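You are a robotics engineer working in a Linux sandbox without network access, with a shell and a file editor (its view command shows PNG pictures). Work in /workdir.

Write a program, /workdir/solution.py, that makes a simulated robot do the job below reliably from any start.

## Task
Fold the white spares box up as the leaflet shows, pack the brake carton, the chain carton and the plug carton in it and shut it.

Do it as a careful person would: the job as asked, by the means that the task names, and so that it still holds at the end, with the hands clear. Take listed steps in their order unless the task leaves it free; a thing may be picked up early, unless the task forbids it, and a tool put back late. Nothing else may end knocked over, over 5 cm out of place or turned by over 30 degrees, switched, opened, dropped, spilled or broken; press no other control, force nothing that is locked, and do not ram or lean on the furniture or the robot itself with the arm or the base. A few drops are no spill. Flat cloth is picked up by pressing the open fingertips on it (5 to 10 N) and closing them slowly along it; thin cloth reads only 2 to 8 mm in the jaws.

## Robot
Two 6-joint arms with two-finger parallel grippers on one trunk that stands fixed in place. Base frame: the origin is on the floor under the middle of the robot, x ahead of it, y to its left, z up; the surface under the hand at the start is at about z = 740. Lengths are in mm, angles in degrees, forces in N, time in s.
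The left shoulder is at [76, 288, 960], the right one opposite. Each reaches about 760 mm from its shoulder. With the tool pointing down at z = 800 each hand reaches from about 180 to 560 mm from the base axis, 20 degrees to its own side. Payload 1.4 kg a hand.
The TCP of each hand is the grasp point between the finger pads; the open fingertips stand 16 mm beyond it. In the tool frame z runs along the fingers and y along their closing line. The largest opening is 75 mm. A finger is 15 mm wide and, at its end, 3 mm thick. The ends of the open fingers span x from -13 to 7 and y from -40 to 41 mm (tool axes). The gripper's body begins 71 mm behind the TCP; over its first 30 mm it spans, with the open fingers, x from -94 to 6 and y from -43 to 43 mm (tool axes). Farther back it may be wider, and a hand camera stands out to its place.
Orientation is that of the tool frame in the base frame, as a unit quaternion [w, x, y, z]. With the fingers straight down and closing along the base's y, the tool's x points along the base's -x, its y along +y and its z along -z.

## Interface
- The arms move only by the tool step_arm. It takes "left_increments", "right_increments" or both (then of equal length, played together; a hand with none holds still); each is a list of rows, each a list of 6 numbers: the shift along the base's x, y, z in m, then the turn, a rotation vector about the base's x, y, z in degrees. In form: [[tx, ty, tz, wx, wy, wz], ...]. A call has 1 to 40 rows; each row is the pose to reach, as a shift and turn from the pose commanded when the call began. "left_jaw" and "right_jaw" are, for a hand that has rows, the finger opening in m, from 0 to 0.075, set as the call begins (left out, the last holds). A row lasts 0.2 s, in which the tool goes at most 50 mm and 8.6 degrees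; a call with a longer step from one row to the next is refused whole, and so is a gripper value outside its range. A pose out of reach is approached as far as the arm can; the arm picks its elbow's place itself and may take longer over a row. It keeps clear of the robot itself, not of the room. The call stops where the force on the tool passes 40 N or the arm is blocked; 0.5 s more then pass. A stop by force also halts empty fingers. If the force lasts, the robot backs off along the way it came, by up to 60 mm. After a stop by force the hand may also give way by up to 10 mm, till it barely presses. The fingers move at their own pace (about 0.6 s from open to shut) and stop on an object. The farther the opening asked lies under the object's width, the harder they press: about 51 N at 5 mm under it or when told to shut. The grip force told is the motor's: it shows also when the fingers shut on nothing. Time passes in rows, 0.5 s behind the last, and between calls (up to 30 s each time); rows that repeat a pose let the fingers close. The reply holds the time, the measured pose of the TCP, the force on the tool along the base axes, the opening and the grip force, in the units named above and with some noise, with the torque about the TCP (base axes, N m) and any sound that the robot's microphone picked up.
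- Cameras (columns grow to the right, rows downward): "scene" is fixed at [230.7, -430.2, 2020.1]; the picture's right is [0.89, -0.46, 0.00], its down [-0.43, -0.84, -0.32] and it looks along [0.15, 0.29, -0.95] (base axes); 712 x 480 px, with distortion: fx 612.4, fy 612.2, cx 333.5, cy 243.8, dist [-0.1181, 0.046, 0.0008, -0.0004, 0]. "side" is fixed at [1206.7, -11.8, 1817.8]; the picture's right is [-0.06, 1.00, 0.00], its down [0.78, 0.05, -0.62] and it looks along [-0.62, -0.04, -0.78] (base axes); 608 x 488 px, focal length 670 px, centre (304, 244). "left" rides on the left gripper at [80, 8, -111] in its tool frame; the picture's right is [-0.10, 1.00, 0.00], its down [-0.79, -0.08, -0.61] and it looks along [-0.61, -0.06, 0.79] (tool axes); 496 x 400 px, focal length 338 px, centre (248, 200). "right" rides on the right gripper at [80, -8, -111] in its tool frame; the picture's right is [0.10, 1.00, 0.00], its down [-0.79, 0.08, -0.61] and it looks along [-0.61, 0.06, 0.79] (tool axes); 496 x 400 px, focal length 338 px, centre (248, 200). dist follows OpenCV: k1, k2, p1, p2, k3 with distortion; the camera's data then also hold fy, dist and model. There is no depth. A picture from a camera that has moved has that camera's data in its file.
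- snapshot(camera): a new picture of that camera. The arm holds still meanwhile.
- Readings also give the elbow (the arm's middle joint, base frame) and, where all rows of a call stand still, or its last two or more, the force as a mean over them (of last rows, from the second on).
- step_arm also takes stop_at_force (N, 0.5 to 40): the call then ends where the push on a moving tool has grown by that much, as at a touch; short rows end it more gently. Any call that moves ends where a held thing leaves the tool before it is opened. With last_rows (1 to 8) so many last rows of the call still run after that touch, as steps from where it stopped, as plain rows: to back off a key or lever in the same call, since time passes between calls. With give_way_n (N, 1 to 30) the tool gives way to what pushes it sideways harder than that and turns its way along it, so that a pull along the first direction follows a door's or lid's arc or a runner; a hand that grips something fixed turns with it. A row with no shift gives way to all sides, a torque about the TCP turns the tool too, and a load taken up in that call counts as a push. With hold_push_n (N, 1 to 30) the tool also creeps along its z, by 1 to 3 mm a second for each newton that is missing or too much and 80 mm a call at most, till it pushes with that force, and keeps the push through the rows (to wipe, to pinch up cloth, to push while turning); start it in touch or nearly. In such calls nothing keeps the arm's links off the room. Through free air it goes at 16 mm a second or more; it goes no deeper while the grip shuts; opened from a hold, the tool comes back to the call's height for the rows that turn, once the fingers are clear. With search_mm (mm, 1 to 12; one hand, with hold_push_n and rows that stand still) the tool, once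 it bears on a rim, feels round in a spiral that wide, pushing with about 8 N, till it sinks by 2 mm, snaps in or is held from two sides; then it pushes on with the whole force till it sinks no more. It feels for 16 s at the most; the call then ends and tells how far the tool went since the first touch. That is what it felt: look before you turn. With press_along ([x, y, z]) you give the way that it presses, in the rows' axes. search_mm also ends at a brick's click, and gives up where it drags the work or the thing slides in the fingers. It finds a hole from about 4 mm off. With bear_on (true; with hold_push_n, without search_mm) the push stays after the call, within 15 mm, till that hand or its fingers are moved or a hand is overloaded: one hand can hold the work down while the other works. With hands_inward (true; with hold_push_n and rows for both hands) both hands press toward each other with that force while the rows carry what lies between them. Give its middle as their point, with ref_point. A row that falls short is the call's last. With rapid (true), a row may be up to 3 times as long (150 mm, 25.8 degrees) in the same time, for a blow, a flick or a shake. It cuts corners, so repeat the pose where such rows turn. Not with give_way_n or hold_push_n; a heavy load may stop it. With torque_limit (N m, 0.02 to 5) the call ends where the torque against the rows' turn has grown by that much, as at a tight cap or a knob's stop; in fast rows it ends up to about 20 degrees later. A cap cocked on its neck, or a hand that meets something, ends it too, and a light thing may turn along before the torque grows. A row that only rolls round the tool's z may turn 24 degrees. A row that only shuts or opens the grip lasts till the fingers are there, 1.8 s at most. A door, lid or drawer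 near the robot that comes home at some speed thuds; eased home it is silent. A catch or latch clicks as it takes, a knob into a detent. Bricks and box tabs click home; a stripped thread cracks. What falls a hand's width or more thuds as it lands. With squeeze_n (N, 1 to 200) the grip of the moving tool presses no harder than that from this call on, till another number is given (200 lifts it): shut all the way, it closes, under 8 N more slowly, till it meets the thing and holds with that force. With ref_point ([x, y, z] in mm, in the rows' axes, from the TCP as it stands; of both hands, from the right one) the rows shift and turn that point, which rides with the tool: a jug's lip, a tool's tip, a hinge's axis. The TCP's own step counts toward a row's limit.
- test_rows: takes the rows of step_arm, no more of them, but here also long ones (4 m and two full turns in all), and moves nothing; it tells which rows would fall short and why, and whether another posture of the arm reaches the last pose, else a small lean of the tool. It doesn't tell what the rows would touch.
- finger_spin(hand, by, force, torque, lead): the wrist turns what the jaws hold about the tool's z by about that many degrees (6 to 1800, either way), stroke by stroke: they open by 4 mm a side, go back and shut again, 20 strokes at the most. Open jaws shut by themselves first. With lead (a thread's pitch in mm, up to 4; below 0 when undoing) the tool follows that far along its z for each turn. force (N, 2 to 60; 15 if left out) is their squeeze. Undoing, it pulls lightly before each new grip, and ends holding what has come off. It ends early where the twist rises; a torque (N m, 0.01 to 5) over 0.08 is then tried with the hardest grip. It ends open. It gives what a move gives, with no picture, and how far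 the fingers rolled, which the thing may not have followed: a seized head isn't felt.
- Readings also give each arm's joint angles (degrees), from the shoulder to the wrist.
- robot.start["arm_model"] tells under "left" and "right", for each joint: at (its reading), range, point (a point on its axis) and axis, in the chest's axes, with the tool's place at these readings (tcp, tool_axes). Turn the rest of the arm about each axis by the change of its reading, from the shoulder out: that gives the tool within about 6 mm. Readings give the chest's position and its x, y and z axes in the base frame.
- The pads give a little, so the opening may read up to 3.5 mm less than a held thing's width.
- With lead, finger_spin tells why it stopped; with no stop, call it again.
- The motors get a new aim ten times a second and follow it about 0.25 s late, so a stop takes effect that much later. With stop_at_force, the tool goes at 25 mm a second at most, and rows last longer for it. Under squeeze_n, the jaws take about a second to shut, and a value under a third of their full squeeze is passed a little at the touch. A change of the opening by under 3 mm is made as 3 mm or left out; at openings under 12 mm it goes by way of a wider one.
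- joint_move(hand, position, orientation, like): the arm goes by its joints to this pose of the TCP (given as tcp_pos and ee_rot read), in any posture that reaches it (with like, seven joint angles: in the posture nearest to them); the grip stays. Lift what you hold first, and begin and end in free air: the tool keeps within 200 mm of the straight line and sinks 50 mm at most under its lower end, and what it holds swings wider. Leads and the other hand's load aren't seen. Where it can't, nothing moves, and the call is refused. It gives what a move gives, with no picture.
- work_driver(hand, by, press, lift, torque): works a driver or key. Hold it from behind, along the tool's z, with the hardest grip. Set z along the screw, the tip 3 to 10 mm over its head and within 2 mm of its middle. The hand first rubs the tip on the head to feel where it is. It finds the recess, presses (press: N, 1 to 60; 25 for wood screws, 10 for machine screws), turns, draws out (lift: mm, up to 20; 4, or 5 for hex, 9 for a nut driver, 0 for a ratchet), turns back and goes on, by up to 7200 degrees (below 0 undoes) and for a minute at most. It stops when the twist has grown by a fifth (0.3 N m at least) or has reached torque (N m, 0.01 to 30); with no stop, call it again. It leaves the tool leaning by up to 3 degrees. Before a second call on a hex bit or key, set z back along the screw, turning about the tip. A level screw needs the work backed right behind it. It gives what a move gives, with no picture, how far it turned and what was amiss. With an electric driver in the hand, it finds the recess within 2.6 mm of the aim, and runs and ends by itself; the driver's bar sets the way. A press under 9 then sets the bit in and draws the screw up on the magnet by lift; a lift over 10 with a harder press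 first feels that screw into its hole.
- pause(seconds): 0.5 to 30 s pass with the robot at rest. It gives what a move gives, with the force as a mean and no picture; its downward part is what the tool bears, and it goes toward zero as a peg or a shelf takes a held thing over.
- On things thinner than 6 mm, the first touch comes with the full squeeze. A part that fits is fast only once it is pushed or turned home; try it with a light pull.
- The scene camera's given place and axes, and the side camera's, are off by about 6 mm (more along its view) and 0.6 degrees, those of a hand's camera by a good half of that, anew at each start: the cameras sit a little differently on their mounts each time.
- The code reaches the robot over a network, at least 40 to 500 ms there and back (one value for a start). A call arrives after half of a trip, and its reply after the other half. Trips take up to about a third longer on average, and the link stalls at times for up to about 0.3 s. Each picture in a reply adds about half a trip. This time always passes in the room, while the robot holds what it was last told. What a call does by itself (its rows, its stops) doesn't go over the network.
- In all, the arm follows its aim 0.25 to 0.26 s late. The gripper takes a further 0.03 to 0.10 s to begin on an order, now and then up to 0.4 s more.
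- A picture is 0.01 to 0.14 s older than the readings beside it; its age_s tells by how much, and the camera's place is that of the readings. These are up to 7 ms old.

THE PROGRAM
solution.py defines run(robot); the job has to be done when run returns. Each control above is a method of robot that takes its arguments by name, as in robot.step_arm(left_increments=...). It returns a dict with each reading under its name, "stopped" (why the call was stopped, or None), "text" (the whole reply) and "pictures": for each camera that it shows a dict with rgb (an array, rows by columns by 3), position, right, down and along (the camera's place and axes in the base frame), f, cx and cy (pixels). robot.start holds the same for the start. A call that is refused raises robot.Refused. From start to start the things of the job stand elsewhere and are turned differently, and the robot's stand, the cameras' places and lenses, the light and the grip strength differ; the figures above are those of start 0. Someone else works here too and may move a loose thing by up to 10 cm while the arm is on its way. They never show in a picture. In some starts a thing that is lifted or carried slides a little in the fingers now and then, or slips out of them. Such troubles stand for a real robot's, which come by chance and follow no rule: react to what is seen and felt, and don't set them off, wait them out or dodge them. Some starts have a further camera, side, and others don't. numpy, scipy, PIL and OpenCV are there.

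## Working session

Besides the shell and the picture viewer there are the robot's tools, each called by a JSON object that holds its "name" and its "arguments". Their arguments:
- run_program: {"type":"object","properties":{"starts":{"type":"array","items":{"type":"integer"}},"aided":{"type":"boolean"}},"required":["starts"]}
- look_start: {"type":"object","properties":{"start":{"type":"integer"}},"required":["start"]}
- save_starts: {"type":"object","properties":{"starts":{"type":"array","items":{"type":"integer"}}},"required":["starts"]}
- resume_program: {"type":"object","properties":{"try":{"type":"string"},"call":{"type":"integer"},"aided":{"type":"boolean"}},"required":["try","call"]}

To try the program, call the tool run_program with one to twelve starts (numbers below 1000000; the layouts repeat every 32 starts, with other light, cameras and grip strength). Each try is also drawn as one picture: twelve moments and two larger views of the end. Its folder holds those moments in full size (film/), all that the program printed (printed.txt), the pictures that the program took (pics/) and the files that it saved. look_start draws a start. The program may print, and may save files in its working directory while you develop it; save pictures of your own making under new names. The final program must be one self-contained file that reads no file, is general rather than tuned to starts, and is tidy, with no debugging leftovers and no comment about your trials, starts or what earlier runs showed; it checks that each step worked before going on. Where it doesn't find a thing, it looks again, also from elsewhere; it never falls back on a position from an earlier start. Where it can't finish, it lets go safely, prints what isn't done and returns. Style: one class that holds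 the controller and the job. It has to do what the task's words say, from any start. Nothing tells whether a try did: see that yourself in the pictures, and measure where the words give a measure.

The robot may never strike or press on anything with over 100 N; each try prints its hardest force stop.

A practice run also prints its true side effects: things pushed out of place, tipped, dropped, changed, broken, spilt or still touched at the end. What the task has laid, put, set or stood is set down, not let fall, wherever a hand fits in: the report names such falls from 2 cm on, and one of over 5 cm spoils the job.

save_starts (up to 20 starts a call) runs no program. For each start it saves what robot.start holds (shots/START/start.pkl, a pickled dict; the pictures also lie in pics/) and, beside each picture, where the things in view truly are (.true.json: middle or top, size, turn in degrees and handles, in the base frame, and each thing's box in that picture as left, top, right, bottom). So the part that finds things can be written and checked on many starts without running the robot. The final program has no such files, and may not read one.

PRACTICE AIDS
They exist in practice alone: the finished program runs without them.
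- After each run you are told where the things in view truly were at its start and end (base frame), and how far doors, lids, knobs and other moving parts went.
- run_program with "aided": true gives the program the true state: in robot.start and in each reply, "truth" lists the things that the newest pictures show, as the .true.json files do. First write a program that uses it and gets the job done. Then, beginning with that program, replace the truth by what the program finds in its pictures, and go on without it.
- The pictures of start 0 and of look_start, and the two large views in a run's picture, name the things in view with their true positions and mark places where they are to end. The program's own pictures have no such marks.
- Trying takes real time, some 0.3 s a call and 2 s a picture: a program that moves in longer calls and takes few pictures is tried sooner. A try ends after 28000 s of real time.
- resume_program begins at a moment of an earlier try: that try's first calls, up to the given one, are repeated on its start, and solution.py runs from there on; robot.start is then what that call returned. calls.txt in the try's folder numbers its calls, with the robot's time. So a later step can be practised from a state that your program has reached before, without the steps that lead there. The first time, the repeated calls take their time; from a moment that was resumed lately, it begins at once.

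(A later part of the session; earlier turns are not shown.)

```bash
cd /workdir && wc -l dev/*.py && cat mk.sh && cat dev/d_core.py
```

```text
   176 dev/a_geo.py
   194 dev/b_pic.py
   114 dev/b_scene.py
    81 dev/base.py
    72 dev/c_arm.py
   246 dev/d_core.py
    29 dev/e1.py
    18 dev/e2.py
    24 dev/e3.py
    14 dev/e4.py
    15 dev/e5.py
   290 dev/e_job1.py
    88 dev/e_job2.py
   110 dev/e_job3.py
   136 dev/e_job4.py
   151 dev/e_job5.py
    69 dev/e_job6.py
    76 dev/e_job7.py
   354 dev/geo.py
    46 dev/solver.py
     1 dev/x0.py
     2 dev/x1.py
     7 dev/x2.py
    18 dev/x3.py
    66 dev/z_dev.py
  2397 total
#!/bin/bash
# ./mk.sh xN.py [RUN CALL] -> solution.py (dev build, optionally with the state after that call)
cd /workdir/dev; cat a_geo.py b_pic.py b_scene.py c_arm.py d_core.py e_job*.py z_dev.py $1 > ../solution.py
if [ -n "$2" ]; then python3 - "$2" "$3" >> ../solution.py <<'P'
import sys,glob,pickle,base64
d=sorted(glob.glob('/workdir/runs/'+sys.argv[1]+'*'))[-1]
print('RESUME=%r'%base64.b64encode(pickle.load(open(d+'/states.pkl','rb'))[int(sys.argv[2])]))
P
fi
python3 -m py_compile ../solution.py
# ---------------------------------------------------------------- the job

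HANDS = ('left', 'right')
OTHER = {'left': 'right', 'right': 'left'}
ERRORS = {'left': slice(0, 14), 'right': slice(14, 28)}
PLACE = slice(28, 31)
PARKED = {'left': (vec(280, 480, 1000), tool(40)), 'right': (vec(280, -450, 1000), tool(-30))}
SIDES = ('left side', 'right side')
SHUT_FINGERS = np.array([(x, sign * y, z) for x, y, z in ((6, 3, 0), (-6, 3, 0), (6, 9, -21), (-24, 6, -21)) for sign in (-1, 1)], float)
SLOTS = {'brake carton': -48, 'chain carton': 12, 'plug carton': 60}
ROLLED_IN = {'front': 90, 'top': 80, 'inner': 99}
SPRUNG = ({}, {'front': 52, 'top': 55, 'inner': 62}, {'front': 52, 'top': 50, 'inner': 10})
SIDE_WORK, HANDOVER = (350, 255, -78), (400, 170, -20)
STRIDE = vec(30, 30, 13)
WALL = 48.0
SQUARE = 4.0
NEAR, FAR = 235.0, 672.0
OPEN = 75.0
DOWN = [0, 0, -1]


class Setback(Exception):
    """A step did not work out."""


class BoxFolder:
    def __init__(self, robot):
        self.robot, self.reply = robot, robot.start
        self.arms = {hand: arm_of(robot.start, hand) for hand in HANDS}
        self.state = np.zeros(31)
        self.covariance = np.diag(np.r_[ERROR_SPREAD, ERROR_SPREAD, 15, 15, 3] ** 2)
        self.angles = dict.fromkeys(CREASES, 0.0)
        self.doubts = dict.fromkeys(CREASES, 0.0)
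        self.mounts = {hand: [] for hand in HANDS}
        self.strain, self.packed = {}, {}
        self.board, self.grip, self.laden, self.clicks = None, None, False, 0
        self.scene_shift = np.zeros(3)
        self.aims = {hand: self.pose(hand) for hand in HANDS}

    # ------------------------------------------------------------ readings

    def call(self, control, **arguments):
        reply = getattr(self.robot, control)(**arguments)
        self.reply = {**self.reply, **reply}
        self.clicks += reply['text'].count('click')
        return reply

    def read_pose(self, hand):
        return vec(*self.reply[hand + '_tcp_pos']), from_quaternion(self.reply[hand + '_ee_rot'])

    def joints(self, hand):
        return vec(*self.reply[hand + '_joint angles'])[JOINTS]

    def pose(self, hand, state=None):
        """Where the hand truly is, as far as its errors are known."""
        place, rot = self.read_pose(hand)
        shift, tilt = hand_error(self.arms[hand], self.joints(hand), (self.state if state is None else state)[ERRORS[hand]])
        return place + shift, tilt @ rot

    def as_read(self, hand, pose):
        """What the hand reads when it truly is at a pose."""
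        arm, errors = self.arms[hand], self.state[ERRORS[hand]]
        shift, tilt = hand_error(arm, inverse(arm, pose)[0] - errors[:6], errors)
        return pose[0] - shift, tilt.T @ pose[1]

    def leeway(self, hand, pose):
        return inverse(self.arms[hand], self.as_read(hand, pose))[1]

    def reaches(self, hand, pose, margin=3.0):
        return self.leeway(hand, pose) > margin

    def has_room(self, hand, pose, margin=3.0):
        """Whether a hand reaches a pose and keeps off the robot's own stand there."""
        x, _, z = (pose[0] + np.vstack([PALM, CAMERA]) @ pose[1].T).T
        return ((x > 150) | (z > 885)).all() and self.reaches(hand, pose, margin)

    def width(self, hand):
        return self.reply[hand + '_width']

    def force(self, hand):
        return vec(*self.reply[hand + '_contact_force'])

    # ------------------------------------------------------------ the box

    def blank(self, state=None):
        x, y, yaw = (self.state if state is None else state)[PLACE]
        return SimpleNamespace(rot=turn(EZ, yaw), origin=vec(x, y, TABLE), angles=dict(self.angles))

    def world(self, point):
        blank = self.blank()
        return blank.origin + blank.rot @ vec(*point)

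    def at(self, point, axes, finger=0.0):
        """The pose that puts a fingertip (finger: its place along the tool's y) at a point; all in the box frame."""
        return self.world(point - axes @ vec(0, finger, TIP)), self.blank().rot @ axes

    def tip(self, hand, finger=0.0):
        """Where a fingertip is, in the box frame."""
        blank, (place, rot) = self.blank(), self.pose(hand)
        return (place + rot @ vec(0, finger, TIP) - blank.origin) @ blank.rot

    def disturbed(self, shift=4.0, angle=2.0):
        self.covariance[PLACE, PLACE] += np.diag(vec(shift, shift, angle) ** 2)

    def expect(self, doubt, angles):
        self.angles.update(angles)
        self.doubts.update(dict.fromkeys(angles, doubt))

    # ------------------------------------------------------------ moving

    def move(self, hand, *poses, speed=40.0, spin=8.0, rest=0, jaw=None, **options):
        """Lead a hand through true poses (speed and spin per row); tells whether it was stopped."""
        keys = [self.as_read(hand, pose) for pose in (self.aims[hand], *poses)]
        rows = []
        for (place, rot), (next_place, next_rot) in zip(keys, keys[1:]):
            swing = rotvec(next_rot @ rot.T)
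            count = int(np.ceil(max(np.linalg.norm(next_place - place) / speed, np.linalg.norm(swing) / spin, 0.01)))
            rows += [(place + share * (next_place - place), matrix(share * swing) @ rot) for share in np.arange(1, count + 1) / count]
        rows += [keys[-1]] * rest
        if jaw is not None:
            options[hand + '_jaw'] = float(np.clip(jaw, 0, OPEN)) / 1000
        place, rot = keys[0]
        for first in range(0, len(rows), 40):
            part = rows[first:first + 40]
            options[hand + '_increments'] = [[*map(float, (p - place) / 1000), *map(float, rotvec(r @ rot.T))] for p, r in part]
            reply = self.call('step_arm', **options)
            if reply['stopped'] or 'out of reach' in reply['text']:
                self.aims[hand] = self.pose(hand)
                if any(words in (reply['stopped'] or '') for words in ('its limit', 'blocked')):
                    self.strain.pop(hand, None)
                    raise Setback(f'the {hand} arm met something')
                return True
            place, rot = part[-1]
        if 'hold_push_n' in options:
            self.aims[hand] = self.pose(hand)
        elif poses:
            self.aims[hand] = poses[-1]
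        return False

    def allowed(self, hand, poses):
        """Whether the robot would lead a hand through these poses."""
        (place, rot), *keys = (self.as_read(hand, pose) for pose in (self.aims[hand], *poses))
        rows = [[*map(float, (p - place) / 1000), *map(float, rotvec(r @ rot.T))] for p, r in keys]
        return 'short' not in self.call('test_rows', **{hand + '_increments': rows})['text']

    def settle(self, hand, pose, within=1.0, tries=3):
        """Bring a free hand to a pose by its readings; tells how far off it stays."""
        for attempt in range(tries + 1):
            now = self.pose(hand)
            miss = max(np.linalg.norm(pose[0] - now[0]), np.linalg.norm(rotvec(pose[1] @ now[1].T)))
            if miss < within or attempt == tries:
                break
            self.aims[hand] = now
            if self.move(hand, pose):
                return miss
        self.aims[hand] = pose
        return miss

    def steer(self, hand, poses, jaws=None, most=12.0):
        """Lead a hand through poses one by one, and make up at each for what it trails (by most at the most)."""
        ahead = np.zeros(3)
        for pose, jaw in zip(poses, jaws or [None] * len(poses)):
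            place, rot = self.aims[hand]
            wanted = ahead + 0.8 * (place - self.pose(hand)[0])
            wanted *= most / max(most, np.linalg.norm(wanted))
            self.aims[hand], ahead = (place - wanted + ahead, rot), wanted
            for _ in range(4):
                if not self.move(hand, pose, speed=6, spin=4, jaw=jaw):
                    break
                ahead = np.zeros(3)
            self.log('steer', hand, finger=self.width(hand) / 2 * (-1 if self.width(hand) > 72 else 1))
        self.aims[hand] = self.aims[hand][0] + ahead, self.aims[hand][1]

    # ------------------------------------------------------------ looking

    def scene_view(self):
        view = view_of(self.call('snapshot', camera='scene')['pictures']['scene'])
        view.eye = view.eye + self.scene_shift
        return view

    def hand_view(self, hand):
        """A new picture of a hand's camera, put where the camera truly is."""
        view = view_of(self.call('snapshot', camera=hand)['pictures'][hand])
        read_place, read_rot = self.read_pose(hand)
        width = self.width(hand)
        if width > 40 and len(self.mounts[hand]) < 9:
            offset = mount_offset(view, read_place, read_rot, width)
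            self.mounts[hand] += [] if offset is None else [offset]
        place, rot = self.pose(hand)
        mount = np.median(self.mounts[hand], 0) if self.mounts[hand] else np.zeros(3)
        view.eye = place + rot @ ((view.eye - read_place) @ read_rot + mount)
        view.axes = rot @ read_rot.T @ view.axes
        for owner in HANDS:
            place, rot = self.pose(owner)
            bodies = [finger_body(self.width(owner), sign) for sign in (-1, 1)] + [PALM] + ([] if owner == hand else [WRIST])
            for body in bodies:
                points = place + body @ rot.T
                if owner == hand or ((points - view.eye) @ view.axes[:, 2]).min() > 20:
                    hide(view, points, 6)
        return view

    def look(self, hand, guesses=({},)):
        """Fit the box in a hand's picture, and learn from it the box's place, its creases and the hand's errors."""
        view = self.hand_view(hand)
        place, rot = self.pose(hand)
        self.covariance[ERRORS[hand], ERRORS[hand]] += np.diag(np.r_[np.zeros(3), np.full(3, 0.1), np.zeros(5), np.full(3, 0.3)] ** 2)
        used = np.r_[ERRORS[hand], PLACE]

        def misfit(state, seen):
            blank, (hand_place, hand_rot) = self.blank(state), self.pose(hand, state)
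            in_box = blank.origin + blank.rot @ seen.rot.T @ (place - seen.origin)
            return np.r_[rotvec(hand_rot @ rot.T @ seen.rot @ blank.rot.T), hand_place - in_box]

        def slopes(state, seen):
            result, now = np.zeros((6, len(state))), misfit(state, seen)
            for i in used:
                result[:, i] = (misfit(state + 0.01 * np.eye(len(state))[i], seen) - now) / 0.01
            return result

        slope = slopes(self.state, self.blank())
        spread = 1.5 * np.sqrt(np.diag(slope @ self.covariance @ slope.T)) + vec(1, 1, 1, 2, 2, 2)
        loose = {name: doubt for name, doubt in self.doubts.items() if doubt > 0}
        fit = fit_blank(view, self.blank(), place, spread, loose, guesses)
        self.report(hand, view, fit)
        if fit is None or fit.found < 25 or fit.share < 0.6:
            return None
        noise = fit.covariance[:6, :6] + np.diag(vec(0.15, 0.15, 0.15, 0.4, 0.4, 0.4) ** 2)
        state, miss = self.state, misfit(self.state, fit.blank)
        surprise = miss @ np.linalg.solve(slope @ self.covariance @ slope.T + noise, miss)
        if surprise > 15:
            self.disturbed(0.5 * np.linalg.norm(miss[3:5]), 0.5 * abs(miss[2]))
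            noise = noise * max(1.0, miss @ np.linalg.solve(slope @ self.covariance @ slope.T + noise, miss) / 10)
        for _ in range(2):
            gain = self.covariance @ slope.T @ np.linalg.inv(slope @ self.covariance @ slope.T + noise)
            state = self.state - gain @ (misfit(state, fit.blank) + slope @ (self.state - state))
            last, slope = slope, slopes(state, fit.blank)
        aims = {owner: self.as_read(owner, self.aims[owner]) for owner in HANDS}
        self.state, self.covariance = state, self.covariance - gain @ last @ self.covariance
        for owner, (aim_place, aim_rot) in aims.items():
            shift, tilt = hand_error(self.arms[owner], self.joints(owner), state[ERRORS[owner]])
            self.aims[owner] = aim_place + shift, tilt @ aim_rot
        for name, variance in zip(loose, np.diag(fit.covariance)[6:]):
            if fit.support[name] >= 4:
                self.angles[name], self.doubts[name] = fit.blank.angles[name], max(np.sqrt(variance), 3.0)
        return fit
```

```bash
cd /workdir && cat dev/e_job7.py dev/e_job5.py
```

```text
    # ------------------------------------------------------------ the whole job

    def table_views(self):
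        """Views of the table: from the scene camera and, for as long as more are needed, from the raised hands."""
        yield self.scene_view()
        for hand, y in (('left', 230), ('right', -200), ('left', 60), ('right', -40)):
            place = vec(300, y, TABLE + 280)
            self.travel(hand, self.leaning(hand, place, tool(0, -10)), height=self.clear_height(), jaw=OPEN)
            view = self.hand_view(hand)
            self.park(hand)
            yield view

    def locate(self, guess):
        """Find the box and the board anywhere on the table; the box may also be folded as guessed."""
        loose = {name: max(2 * doubt, 6) for name, doubt in self.doubts.items() if doubt}
        fits = (find_box(view, angles, loose) for view in self.table_views() for angles in (self.angles, guess))
        fit = next(filter(None, fits), None)
        board = next(filter(None, map(find_board, self.table_views())), None)
        if fit is None or board is None:
            raise Setback(f'the {"box" if board else "board"} is not to be seen')
        self.board, self.state[PLACE] = board, (*fit.blank.origin[:2], wrap(bearing(fit.blank.rot[:, 0]) + 40) - 40)
        self.covariance[PLACE] = self.covariance[:, PLACE] = 0
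        self.disturbed(15, 3)
        self.doubts.update(loose)
        self.log(f'located {self.state[PLACE]} {fit.share:.2f} board {board.centre} {board.yaw}')
        if self.mounts['left']:
            self.survey('left', guesses=({}, guess))
            return
        self.study('left')
        shift = self.blank().origin[:2] - fit.blank.origin[:2]
        if np.linalg.norm(shift) < 35:
            self.scene_shift[:2] += shift
            board.centre[:2] += shift

    def withdraw(self):
        """Set down what is carried, let go of the box and take both hands away."""
        for hand in sorted(HANDS, key=lambda hand: self.width(hand) > 1, reverse=True):
            self.aims[hand] = place, rot = self.aims[hand] if hand in self.strain else self.pose(hand)
            with suppress(Setback):
                if hand == 'right' and self.laden and self.width(hand) > 12:
                    self.move(hand, (vec(*place[:2], TABLE + TIP + 5), rot), speed=5, stop_at_force=12)
                self.move(hand, rest=2, jaw=self.width(hand) + (15 if self.laden else 45) * (self.width(hand) > 1), squeeze_n=200)
                self.lift_off(hand, max(10.0, TABLE + 90 - place[2]))
        self.grip, self.laden = None, False
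        for hand in HANDS:
            with suppress(Setback):
                self.park(hand)

    def until(self, name, angle, action, *arguments, tries=3):
        """Repeat an action till a crease is seen to have reached an angle."""
        for _ in range(tries):
            if self.angles[name] < angle:
                action(*arguments)
        if self.angles[name] < angle:
            raise Setback(f'the {name} stays at {self.angles[name]:.0f} degrees')

    def work(self, first=0):
        steps = [(self.fold_sides, 'side walls up'), (self.fold_front_ears, 'front ears in'), (self.fold_front, 'front wall rolled in'),
                 (self.fold_back_ears, 'back ears in'), (self.fold_back, 'back wall up'), (self.fold_lid, 'wings and flap folded'),
                 (self.pack, 'cartons packed'), (self.shut, 'lid shut')][first:]
        lost, setbacks, before = self.board is None, 0, dict(self.angles)
        while steps and setbacks < 5:
            try:
                if lost:
                    self.withdraw()
                    self.locate(before)
                lost, before = False, dict(self.angles)
                self.log(f'STEP {8 - len(steps)}')
                steps[0][0]()
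                steps, setbacks = steps[1:], 0
            except (Setback, self.robot.Refused) as setback:
                print(f'Setback ({steps[0][1]}): {setback}')
                lost, setbacks = True, setbacks + 1
        self.withdraw()
        print('Not done: ' + ', '.join(words for _, words in steps) if steps else 'The box is folded, packed and shut.')

    # ------------------------------------------------------------ packing

    def in_box(self, points):
        blank = self.blank()
        return (points - blank.origin) @ blank.rot

    def ground(self, point):
        """The height of what lies under a point."""
        if within(OUTLINES['floor'], self.in_box(point)[:2]):
            return TABLE + CARD
        return TABLE + BOARD[2] * (np.abs((point - self.board.centre) @ turn(EZ, self.board.yaw))[:2] < BOARD[:2] / 2).all()

    def look_for(self, name, spot, twist=0):
        for pitch in range(0, 50, 5):
            rot = tool(self.radial('right', spot) + twist, pitch)
            place = vec(*spot[:2], TABLE + 10) + rot @ vec(35, 0, -160)
            place[0] = max(place[0], NEAR + 30)
            if self.reaches('right', (place, rot), 8):
                break
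        self.travel('right', (place, rot), height=110, jaw=OPEN)
        return find_carton(self.hand_view('right'), name, self.ground)

    def seek_carton(self, name):
        """Find a carton with the hand's camera: where the scene camera shows it, else over the board, the table and the box."""
        self.park('right')
        rough = find_carton(self.scene_view(), name, self.ground)
        along = 80 * polar(self.board.yaw + 90)
        spots = [self.board.centre + share * along for share in (0, 1, -1)] + [self.world((x, y, 0)) for x, y in ((0, -130), (0, 0))]
        for spot in ([rough.foot] if rough else []) + spots:
            for twist in (0, 50):
                carton = self.look_for(name, spot, twist)
                if carton:
                    return carton
        raise Setback(f'the {name} is not to be seen')

    @staticmethod
    def carton_grip(carton, flip, pitch, roll):
        """The pose that takes a carton by its sides, the opening for it, and how high over its foot the fingertips are."""
        jaw = min(carton.size[:2]) + 24 - abs(roll) / 3
        height = max(6, carton.size[2] - 22, jaw / 2 * abs(np.sin(np.radians(roll))) - 1)
        rot = tool(carton.yaw + 90 * (carton.size[0] < carton.size[1]) + flip, pitch, roll)
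        return (carton.foot + height * EZ - TIP * rot[:, 2], rot), jaw, height

    def grip_style(self, carton, wanted):
        """Flip, pitch and roll of a grip on a carton that is in reach, the pitch near the wanted one; None if there is none."""
        styles = [(flip, pitch, roll) for flip in (0, 180) for pitch in range(-10, 41, 10) for roll in (0, 8, -8, 16, -16, 23, -23)]
        for style in sorted(styles, key=lambda style: abs(style[1] - wanted) / 3 + abs(style[2])):
            (place, rot), _, _ = self.carton_grip(carton, *style)
            way = [(place + offset, rot) for offset in (-65 * rot[:, 2], 40 * EZ, 0)]
            if all(self.reaches('right', pose, 6) for pose in way) and self.allowed('right', [(p - 10 * EX, r) for p, r in way]):
                return style
        return None

    def draw_near(self, carton):
        """Rake a carton that lies out of reach to the hand's side with both fingertips."""
        radial = self.radial('right', carton.foot)
        away, depth = min(((carton.yaw + 90 * k, carton.size[k % 2]) for k in range(4)), key=lambda side: abs(wrap(side[0] - radial)))
        sense = 1 if np.linalg.norm((carton.foot - self.arms['right'].points[0])[:2]) > 400 else -1
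        start = carton.foot + sense * (depth / 2 + 30) * polar(away) + (TIP + 8) * EZ
        place, rot = self.leaning('right', start, tool(away))
        self.travel('right', (place + 40 * EZ, rot), height=70, jaw=30)
        self.settle('right', (place, rot), within=2, tries=1)
        end = place - sense * 95 * polar(away)
        self.move('right', (end, rot), speed=10)
        self.move('right', (end + sense * 15 * polar(away), rot), (end + sense * 15 * polar(away) + 60 * EZ, rot), speed=20)

    def slot(self, name, size):
        """Where across the box a carton goes: at its usual place, unless a packed one is in the way."""
        taken = [self.in_box(other.foot + CORNERS * other.size @ turn(EZ, other.yaw).T)[:, 0] for other in self.packed.values()]

        def room(x):
            return min([max(xs.min() - x, x - xs.max()) for xs in taken] + [86 - abs(x)]) - min(size[:2]) / 2

        return max(range(-70, 71, 2), key=lambda x: min(room(x), 12) - 0.01 * abs(x - SLOTS[name]))

    def take_carton(self, name, carton, wanted):
        """Grip a carton, if it still lies there; tells the hand's pitch and the height of its fingertips over the carton's foot."""
        style = self.grip_style(carton, wanted)
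        if style is None:
            return self.draw_near(carton)
        (place, rot), _, _ = self.carton_grip(carton, *style)
        self.travel('right', (place - 65 * rot[:, 2], rot), height=80, jaw=OPEN)
        seen, carton = carton, find_carton(self.hand_view('right'), name, self.ground)
        self.log(f'{name} {seen.foot} {seen.yaw:.0f} {style} -> {carton and (carton.foot, round(carton.yaw), round(carton.error, 1))}')
        if carton is None or np.linalg.norm(carton.foot - seen.foot) > 25:
            return None
        skew = wrap(2 * (carton.yaw - seen.yaw)) / 2
        if abs(skew) > 20 or (carton.size != seen.size).any():
            return None
        carton.yaw = seen.yaw + skew
        (place, rot), jaw, height = self.carton_grip(carton, *style)
        self.move('right', (place + 30 * EZ, rot), jaw=jaw)
        self.settle('right', (place + 30 * EZ, rot), within=1.5, tries=2)
        self.move('right', (place, rot), speed=10)
        self.laden = True
        self.move('right', rest=1, jaw=0, squeeze_n=30)
        self.log('gripped', 'right')
        return (style[1], height) if -6 < self.width('right') - min(carton.size[:2]) < 9 else None

    def lay_carton(self, x, lean, pitch, height):
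        """Set the carton in the hand down on the box's floor, x across it; tells whether it stayed in the hand till then."""
        def over_slot(rise):
            return self.at(vec(x, 4, CARD + height + rise), tool(90, lean))

        rise = 64 + 45 * abs(np.sin(np.radians(lean - pitch)))
        place, rot = self.aims['right']
        self.move('right', (place + 35 * EZ, rot), speed=15)
        if self.width('right') > 12:
            self.move('right', *self.way_over('right', over_slot(rise), height + rise), over_slot(rise), speed=25)
        self.log(f'over slot {x} lean {lean}', 'right')
        if self.width('right') > 12:
            self.settle('right', over_slot(rise), within=1.5, tries=2)
            self.move('right', over_slot(25), speed=10)
        if self.width('right') <= 12:
            return False
        self.move('right', over_slot(-3), speed=5, squeeze_n=15)
        self.log('down', 'right')
        self.move('right', rest=2, jaw=self.width('right') + 12, squeeze_n=200)
        self.move('right', over_slot(75), speed=15)
        return True

    def pack_carton(self, name):
        carton = self.seek_carton(name)
        if not self.holds(carton):
            x = self.slot(name, carton.size)
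            lean = next((lean for lean in range(10, 40, 5) if self.reaches('right', self.at(vec(x, 4, 85), tool(90, lean)), 8)), 40)
            grip = self.take_carton(name, carton, lean)
            laid = grip and self.lay_carton(x, lean, *grip)
            self.move('right', rest=1, jaw=OPEN, squeeze_n=200)
            self.laden = False
            carton = laid and self.look_for(name, self.world((x, 0, 0)))
            self.log(f'placed {carton and (self.in_box(carton.foot), round(carton.yaw - self.state[30]), round(carton.error, 1))}')
        if carton and self.holds(carton):
            self.packed[name] = carton

    def holds(self, carton):
        """Whether a carton lies in the box, clear of the places that the wings and the flap go to."""
        corners = self.in_box(carton.foot + CORNERS * carton.size @ turn(EZ, carton.yaw).T)
        return (np.abs(corners[:, :2] - (0, 7)) < (89, 70)).all()

    def pack(self):
        self.carry(380, 145, -20)
        self.park('left')
        for name in CARTONS:
            for _ in range(5):
                if name not in self.packed:
                    self.pack_carton(name)
            if name not in self.packed:
                raise Setback(f'the {name} is not in the box')
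        self.park('right')
```

```bash
cd /workdir && cat dev/e_job1.py dev/e_job2.py
```

```text
    def radial(self, hand, place):
        return bearing(place - self.arms[hand].points[0])

    def leaning(self, hand, place, rot, least=0, most=50):
        """The pose with the least forward lean about the fingertips at which the hand reaches a place."""
        tip, poses = place + TIP * rot[:, 2], []
        for lean in range(least, most + 1, 5):
            leaned = turn(polar(self.radial(hand, place) - 90), lean) @ rot
            poses.append((tip - TIP * leaned[:, 2], leaned))
        return max(poses, key=lambda pose: min(self.leeway(hand, pose), 11))

    def way_over(self, hand, pose, height):
        """Poses that lead a hand to above a pose, with the fingertips no lower than height."""
        def raised(place, rot):
            return self.leaning(hand, place + EZ * max(0.0, TABLE + height + TIP - place[2]), rot)

        way = [raised(*self.aims[hand]), raised(*pose)]
        twists = [wrap(bearing(-rot[:, 0]) - self.radial(hand, place)) for place, rot in way]
        if abs(twists[0] - twists[1]) > 100:
            middle = (way[0][0] + way[1][0]) / 2
            way.insert(1, self.leaning(hand, middle, tool(self.radial(hand, middle) + np.mean(twists))))
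        return way

    def travel(self, hand, pose, height=110.0, jaw=None):
        return self.move(hand, *self.way_over(hand, pose, height), pose, jaw=jaw, squeeze_n=200)

    def study(self, hand, spot=(0, 0, 0)):
        """Look at a spot of the box in several postures, to learn the hand's errors."""
        centre = self.world(spot)
        heading = self.radial(hand, centre)
        fits = []
        for height, back, pitch, roll in ((140, 40, 0, 0), (95, 20, 10, 30), (95, 20, 10, -30), (90, 0, 35, 0)):
            rot = tool(heading, pitch, roll)
            place = centre + height * EZ - back * polar(heading) - TIP * rot[:, 2]
            self.travel(hand, self.leaning(hand, place, rot), height=90, jaw=OPEN)
            fits.append(self.look(hand))
        if sum(map(bool, fits)) < 3:
            self.mounts[hand].clear()
            raise Setback('the box is lost from sight')

    def lift_off(self, hand, rise=30.0, **options):
        """Take a pressing hand up into free air, where its readings tell its aim again."""
        place, rot = self.aims[hand]
        place = place - self.strain.pop(hand, 0)
        self.move(hand, (place, rot), (place + rise * EZ, rot), speed=15, **options)
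        self.aims[hand] = self.pose(hand)

    def survey(self, hand, spot=(-60, 0), guesses=({},)):
        """Look at the box from above a spot and, if that fails, from higher up."""
        for rise in (50, 130):
            place = self.world((*spot, self.clear_height() + rise + TIP))
            self.travel(hand, self.leaning(hand, place, tool(self.radial(hand, place))), height=self.clear_height() + 15, jaw=OPEN)
            if self.look(hand, guesses):
                return
            self.disturbed(25, 6)
            self.doubts = {name: 1.5 * doubt for name, doubt in self.doubts.items()}
        raise Setback('the box is lost from sight')

    def check(self, hand, guesses=({},)):
        """Look at the box from where the hand is and, if that fails, from above its middle."""
        if not self.look(hand, guesses):
            self.disturbed(15, 4)
            self.survey(hand, guesses=guesses)

    # ------------------------------------------------------------ the side walls

    def astride(self, name, side, pitch=0.0):
        """Poses of jaws that stand across the crease of a side wall.

        The function returned takes a point (out from the crease, up from the table), the roll of the hand in the sense
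        of the fold, and which place between the fingertips (out from their middle) is to be at that point."""
        _, point, outward, _ = PANELS[name]
        outward = vec(*outward, 0)
        upright = tool(bearing(outward) - 90 * side, pitch)

        def pose(out, up, roll=0.0, finger=0.0):
            return self.at(vec(*point, 0) + out * outward + up * EZ, turn(np.cross(outward, EZ), roll) @ upright, side * finger)
        return pose

    def best_astride(self, name):
        """The best way for the left hand to stand across a crease: its merit, how far the hand can roll (0: out of reach), its poses."""
        choices = [(0, 0, None)]
        for side, pitch in product((1, -1), (0, 12, -12, 24, -24)):
            pose = self.astride(name, side, pitch)
            for roll in np.linspace(-3, 36, 6):
                if not self.has_room('left', pose(18, 12, roll)):
                    break
                choices.append((roll - 0.2 * abs(pitch), roll, pose))
        return max(choices, key=lambda choice: choice[0])

    def prise_up(self, hand, name):
        """One fingertip pins the floor at the crease, the other takes the wall's edge, and the hand rolls the wall up."""
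        _, roll, pose = self.best_astride(name)
        if roll < 10:
            raise Setback(f'the {name} is out of reach')
        self.travel(hand, pose(10, 70), height=70, jaw=OPEN)
        self.check(hand)
        span = WALL * np.cos(np.radians(self.angles[name]))
        press = dict(hold_push_n=23, bear_on=True, press_along=DOWN)
        self.move(hand, pose(span / 2, 25, -2.7), pose(span / 2, 6, -2.7), speed=20, jaw=span + 12, squeeze_n=200)
        self.settle(hand, pose(span / 2, 6, -2.7))
        self.move(hand, pose(span / 2, -8, -2.7), speed=2, stop_at_force=5)
        self.move(hand, rest=1, jaw=span)
        self.move(hand, rest=5, **press)
        self.move(hand, rest=1, jaw=10, squeeze_n=13, **press)
        self.log('squeeze', hand)
        place, rot = self.aims[hand]
        outward = self.blank().rot @ vec(*PANELS[name][2], 0)
        pivot = place + TIP * rot[:, 2] - outward * (self.width(hand) / 2 + 3)

        def rolled(angle):
            swing = turn(np.cross(outward, EZ), angle)
            return pivot + swing @ (place - pivot) - (3 + 0.2 * angle) * outward, swing @ rot

        self.move(hand, *map(rolled, np.linspace(0, roll + 3, 6)), speed=6, spin=3, **press)
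        self.call('pause', seconds=1.5)
        self.log(f'roll {roll:.0f}', hand)
        self.lift_off(hand, 40, jaw=self.width(hand) + 12, squeeze_n=200)
        self.move(hand, pose(0, 90), jaw=OPEN)
        before = self.angles[name]
        self.expect(10, {name: before + 12})
        self.disturbed(10, 4)
        self.check(hand, ({}, {name: before}))

    def pinch_way(self, angle, pose, roll):
        """The poses that bring the open jaws round a side wall that stands at an angle, and their opening."""
        wall, across, fingers = (polar(direction)[:2] for direction in (angle, roll, 90 + roll))
        skew = 24 * wall @ across
        jaw = abs(skew) + 19
        middle = 24 * wall + (0, CARD / 2) + skew / 2 * across
        middle = middle + fingers * max(0.0, 4 - middle[1] + jaw / 2 * abs(across[1])) / fingers[1]
        return [pose(*middle + out * fingers, roll) for out in (60, 28, 0)], jaw

    def pinch(self, hand, name, pose, roll):
        """Take a raised side wall by its faces; the hand's roll sets the wall at 90 degrees plus roll."""
        (high, close, low), jaw = self.pinch_way(self.angles[name], pose, roll)
        self.travel(hand, high, height=self.clear_height(), jaw=jaw)
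        self.move(hand, close)
        self.settle(hand, close, within=1.5)
        self.move(hand, low, speed=10)
        self.move(hand, rest=1, jaw=0, squeeze_n=200)
        self.log('pinched', hand)
        self.disturbed(3, 2)
        return 0.2 < self.width(hand) < 7

    @staticmethod
    def pinch_roll(angle):
        """The hand's roll for taking a side wall that stands at an angle."""
        return float(np.clip(angle - 70, -32, SQUARE))

    @staticmethod
    def wall_grip(roll):
        """Where the fingertips hold a side wall (out from its crease, up from the table)."""
        return 22 * polar(90 + roll)[:2] + (0, CARD / 2 - 1)

    def swing_wall(self, hand, pose, start, end):
        self.move(hand, *(pose(*self.wall_grip(roll), roll) for roll in np.linspace(start, end, 6)), spin=6)

    def release_wall(self, hand, name, pose, roll, angle):
        self.move(hand, rest=1, jaw=44, squeeze_n=200)
        self.move(hand, pose(*self.wall_grip(roll) + 40 * polar(90 + roll)[:2], roll), pose(0, 100), jaw=44)
        self.move(hand, rest=1, jaw=OPEN)
        self.log('let go')
        if self.doubts[name]:
            self.expect(12, {name: angle})
        self.disturbed(6, 3)
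        self.check(hand, ({}, {name: angle - 25}))

    def bend_wall(self, name):
        """Pinch a raised side wall and bend it far over, so that it springs back to square."""
        start, pose = float(np.clip(self.angles[name] - 70, -32, 0)), self.astride(name, -PANELS[name][2][0])
        held = self.pinch('left', name, pose, start)
        if held:
            self.swing_wall('left', pose, start, 62)
            self.call('pause', seconds=2)
            self.settle('left', pose(*self.wall_grip(62), 62), within=2, tries=1)
            self.call('pause', seconds=4)
            self.log(f'over {start:.0f}', 'left')
            self.swing_wall('left', pose, 62, 0)
            self.expect(10, {ear: -12 for ear in CREASES if PANELS[ear][0] == name})
        self.release_wall('left', name, pose, 0 if held else start, 87 if held else self.angles[name])

    # ------------------------------------------------------------ moving the box

    def clearance(self, points, place, far):
        """How far the box at a place (x, y, yaw) keeps from the board and from the borders of the free table."""
        points = vec(*place[:2], 0) + points[points[:, 2] < 45] @ turn(EZ, place[2]).T
        on_board = np.abs((points - self.board.centre) @ turn(EZ, self.board.yaw))[:, :2] - BOARD[:2] / 2
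        return min((on_board.max(1) + 20 * (points[:, 2] > 18)).min(), far - points[:, 0].max(), points[:, 0].min() - 125, 640 - points[:, 1].max())

    def free_place(self, x, y, yaw):
        """The place nearest to the given one, further to the left, that is clear of the board."""
        points = card_points(self.angles)
        return next((vec(x, y + extra, yaw) for extra in range(0, 160, 5) if self.clearance(points, (x, y + extra, yaw), 2000) > 18),
                    vec(x, y + 160, yaw))

    def route(self, goal, walls, sides=(1, -1)):
        """Search a lattice of places for the cheapest way to slide the box to a goal with the left hand.

        walls holds the angles of the walls that may be taken. Tells the grip (wall, side, pitch, roll) to begin with,
        and the places that the box passes till that grip has to change."""
        points, start, grips = card_points(self.angles), self.state[PLACE].copy(), list(product(walls, sides, (0, 20, -20)))
        far = max(FAR + 20, (start[0] + (points @ turn(EZ, start[2]).T)[:, 0]).max() + 15)

        @cache
        def can_hold(node, grip, roll=SQUARE, margin=3):
            self.state[PLACE] = goal + STRIDE * node
            return self.has_room('left', self.astride(*grip)(*self.wall_grip(roll), roll), margin)

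        @cache
        def crowding(node):
            return 10 * max(0.0, 15 - self.clearance(points, goal + STRIDE * node, far))

        here, queue, done, found = tuple((start - goal) / STRIDE), [], set(), (None, [])
        for grip, steeper in product(grips, (0, 20)):
            roll = min(self.pinch_roll(walls[grip[0]]) + steeper, SQUARE)
            self.state[PLACE] = start
            way, _ = self.pinch_way(walls[grip[0]], self.astride(*grip), roll)
            if self.allowed('left', self.way_over('left', way[0], 90) + way) and can_hold(here, grip, roll):
                heapq.heappush(queue, (0, 2 * abs(grip[2]) + 15 * steeper, here, grip, (*grip, roll), (), False))
        while queue:
            _, cost, node, grip, first, way, changed = heapq.heappop(queue)
            if (node, grip) in done or not can_hold(node, grip):
                continue
            done.add((node, grip))
            if not any(node):
                found = first, [goal + STRIDE * place for place in way]
                break
            steps = [(tuple(np.round(node) + step), grip) for step in product((-1, 0, 1), repeat=3)]
            steps += [(node, other) for other in grips if way and (node, other) not in done
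                      and can_hold(node, other, self.pinch_roll(max(walls[other[0]], 48)), 8)]
            for place, other in set(steps) - done:
                total = cost + (600 if other != grip else 30 * np.linalg.norm(np.subtract(place, node)) + crowding(place))
                later = changed or other != grip
                heapq.heappush(queue, (total + 30 * np.linalg.norm(place), total, place, other, first, way + (place,) * (not later), later))
        self.state[PLACE] = start
        return found

    def slide(self, hand, way):
        """Slide the box along places; the wall in the hand is lifted a little meanwhile."""
        blank, (place, rot) = self.blank(), self.pose(hand)
        self.aims[hand] = place, rot

        def held(rise):
            swing = self.blank().rot @ blank.rot.T
            return self.blank().origin + swing @ (place - blank.origin) + rise * EZ, swing @ rot

        poses = [held(10), *(held(10) for self.state[PLACE] in way)]
        self.move(hand, *poses, speed=20, spin=5)
        self.settle(hand, poses[-1], within=3, tries=2)
        self.move(hand, held(1))
        self.log(f'carried {self.state[PLACE]}', hand)

    def carry(self, *place, walls=SIDES[:1], sides=(1, -1)):
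        """The left hand takes the box by a raised side wall and slides it to a place, with new grips as the wrist needs them."""
        hand, goal = 'left', self.free_place(*place)
        if self.grip is not None:
            self.shift(*(place if place[2] > -30 else HANDOVER))
            self.let_go()
        for _ in range(6):
            if np.abs((self.state[PLACE] - goal) / (15, 15, 6)).max() < 1:
                return
            grip, way = self.route(goal, {name: self.angles[name] for name in walls if self.angles[name] > 18}, sides)
            if not way:
                raise Setback('the box cannot be moved to where both hands reach it')
            name, pose, roll = grip[0], self.astride(*grip[:3]), grip[3]
            if self.pinch(hand, name, pose, roll):
                self.swing_wall(hand, pose, roll, SQUARE)
                roll = SQUARE
                self.slide(hand, way)
            self.release_wall(hand, name, pose, roll, max(self.angles[name], 40))
        raise Setback('the box does not get to its place')

    def clear_height(self):
        """A height at which the fingertips pass over the box."""
        return 30 + card_points(self.angles)[:, 2].max()

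    def fold_sides(self):
        def merits(name):
            raised, ease = self.angles[name] > 27, self.best_astride(name)[0]
            movable = (raised or ease > 10) and self.route(self.free_place(*SIDE_WORK), {name: max(self.angles[name], 28)})[1]
            return bool(movable), raised, min(ease, 33), name == 'left side'

        first = max(SIDES, key=merits)
        self.until(first, 27, self.prise_up, 'left', first, tries=9)
        for name in SIDES:
            if self.angles[name] < 83:
                self.carry(*SIDE_WORK, walls=SIDES)
            self.until(name, 27, self.prise_up, 'left', name, tries=9)
            self.until(name, 83, self.bend_wall, name)
    # ------------------------------------------------------------ one hand pins the card

    def park(self, hand):
        self.travel(hand, PARKED[hand], height=self.clear_height() + 30)

    def press(self, hand, force, rows):
        """Build up a force (base axes) on what the fingertips touch, and keep it."""
        self.strain[hand] = give(self.arms[hand], self.joints(hand), force)
        way = unit(self.strain[hand])
        self.move(hand, rest=rows, hold_push_n=float(force @ way), bear_on=True, press_along=way.tolist())

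    def pin(self, hand, spot, lean, toward, twist, force=15):
        """Press a spot of the card on the table with the shut fingertips, and keep it pressed.

        The fingers lean toward, and the hand is twisted to, bearings that count from the arm's own."""
        tip = self.world((*spot, CARD))
        radial = self.radial(hand, tip)
        rot = turn(polar(radial + toward - 90), lean) @ tool(radial + twist)
        place = tip - TIP * rot[:, 2]
        self.travel(hand, (place + (self.clear_height() - CARD) * EZ, rot), height=self.clear_height() + 20, jaw=0)
        self.settle(hand, self.aims[hand], within=3, tries=1)
        self.move(hand, (place + 12 * EZ, rot), speed=20)
        self.move(hand, (place - 20 * EZ, rot), speed=4, stop_at_force=6)
        self.press(hand, -force * EZ, 8)
        self.log('pinned', hand)
        self.disturbed(8, 2)

    def unpin(self, hand):
        self.lift_off(hand, 35)
        self.disturbed(6, 2)
        self.park(hand)

    # ------------------------------------------------------------ the ears

    def ear_pose(self, hand, name, style, angle, rise=0.0):
        """The pose in which a hand's shut fingers stand behind an ear that is folded to an angle.

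        As far as the wrist lets it, the hand's front faces the ear's end (facing 1) or its crease (-1)."""
        (_, point, outward, _), (facing, twists, lean, roll) = PANELS[name], style
        (rot, shift), (square, _) = (panel_frames({**self.angles, name: a})[name] for a in (angle, 90))
        touch = self.world(rot @ vec(np.sign(OUTLINES[name][0, 0]) * 143, point[1] + 42 * outward[1], -CARD / 2) + shift)
        along, square, inward = (self.blank().rot @ v for v in (rot @ vec(*outward, 0), square @ vec(*outward, 0), rot[:, 2]))
        radial = self.radial(hand, touch)
        twist = wrap(bearing(square) + 90 - 90 * facing - radial) + wrap(bearing(along) - bearing(square))
        axes = turn(polar(radial), roll) @ tool(radial + np.clip(twist, *twists))
        _, axes = self.leaning(hand, touch - 12 * inward + (rise - 5) * EZ, axes, lean)
        corners = SHUT_FINGERS @ axes.T
        lead = corners[np.argmax(corners @ inward)]
        tip = touch - (lead @ inward) * inward - 0.5 * (lead @ along) * along + (rise - 21) * EZ
        return tip - TIP * axes[:, 2], axes

    def fold_ear(self, hand, name, style, view):
        """Sweep an ear round far past square, so that it stays folded; the other hand holds the box."""
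        def behind(angle, rise=0.0):
            return self.ear_pose(hand, name, style, angle, rise)

        self.survey(hand, view)
        start, wall = self.angles[name] - 20, PANELS[name][0]
        self.travel(hand, behind(start, 40), height=90, jaw=0)
        self.settle(hand, behind(start, 40), within=2, tries=2)
        self.move(hand, behind(start, -6), speed=15)
        self.log('ear start', hand)
        self.move(hand, *(behind(angle, np.interp(angle, (60, 120), (-6, 0))) for angle in np.linspace(start, 146, 11)), speed=15)
        self.settle(hand, behind(146), within=2, tries=1)
        self.call('pause', seconds=4)
        self.log('ear over', hand, OTHER[hand])
        self.move(hand, behind(120), behind(100), behind(80, 10), behind(70, 75), speed=20)
        self.expect(12, {name: 78})
        self.expect(5, {wall: self.angles[wall]})
        self.disturbed(6, 2)
        self.survey(hand, view, ({}, {name: 45}))
        self.log('ear done')

    def fold_front_ear(self, name, place, view):
        self.carry(*place)
        if not self.mounts['right']:
            self.park('left')
            self.study('right', (10, -125, 0))
        self.pin('left', (0, 50), 15, -90, -30, 18)
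        self.fold_ear('right', name, (-1, (-100, 95), 20, 0), view)
        self.park('right')
        self.lift_off('left', 35)
        self.disturbed(3, 1)
        self.survey('left', (-40, -60))

    def fold_front_ears(self):
        for name, place, view in (('left front ear', (455, 240, -15), (0, -140)), ('right front ear', (410, 245, -37), (50, -130))):
            self.until(name, 72, self.fold_front_ear, name, place, view)
```

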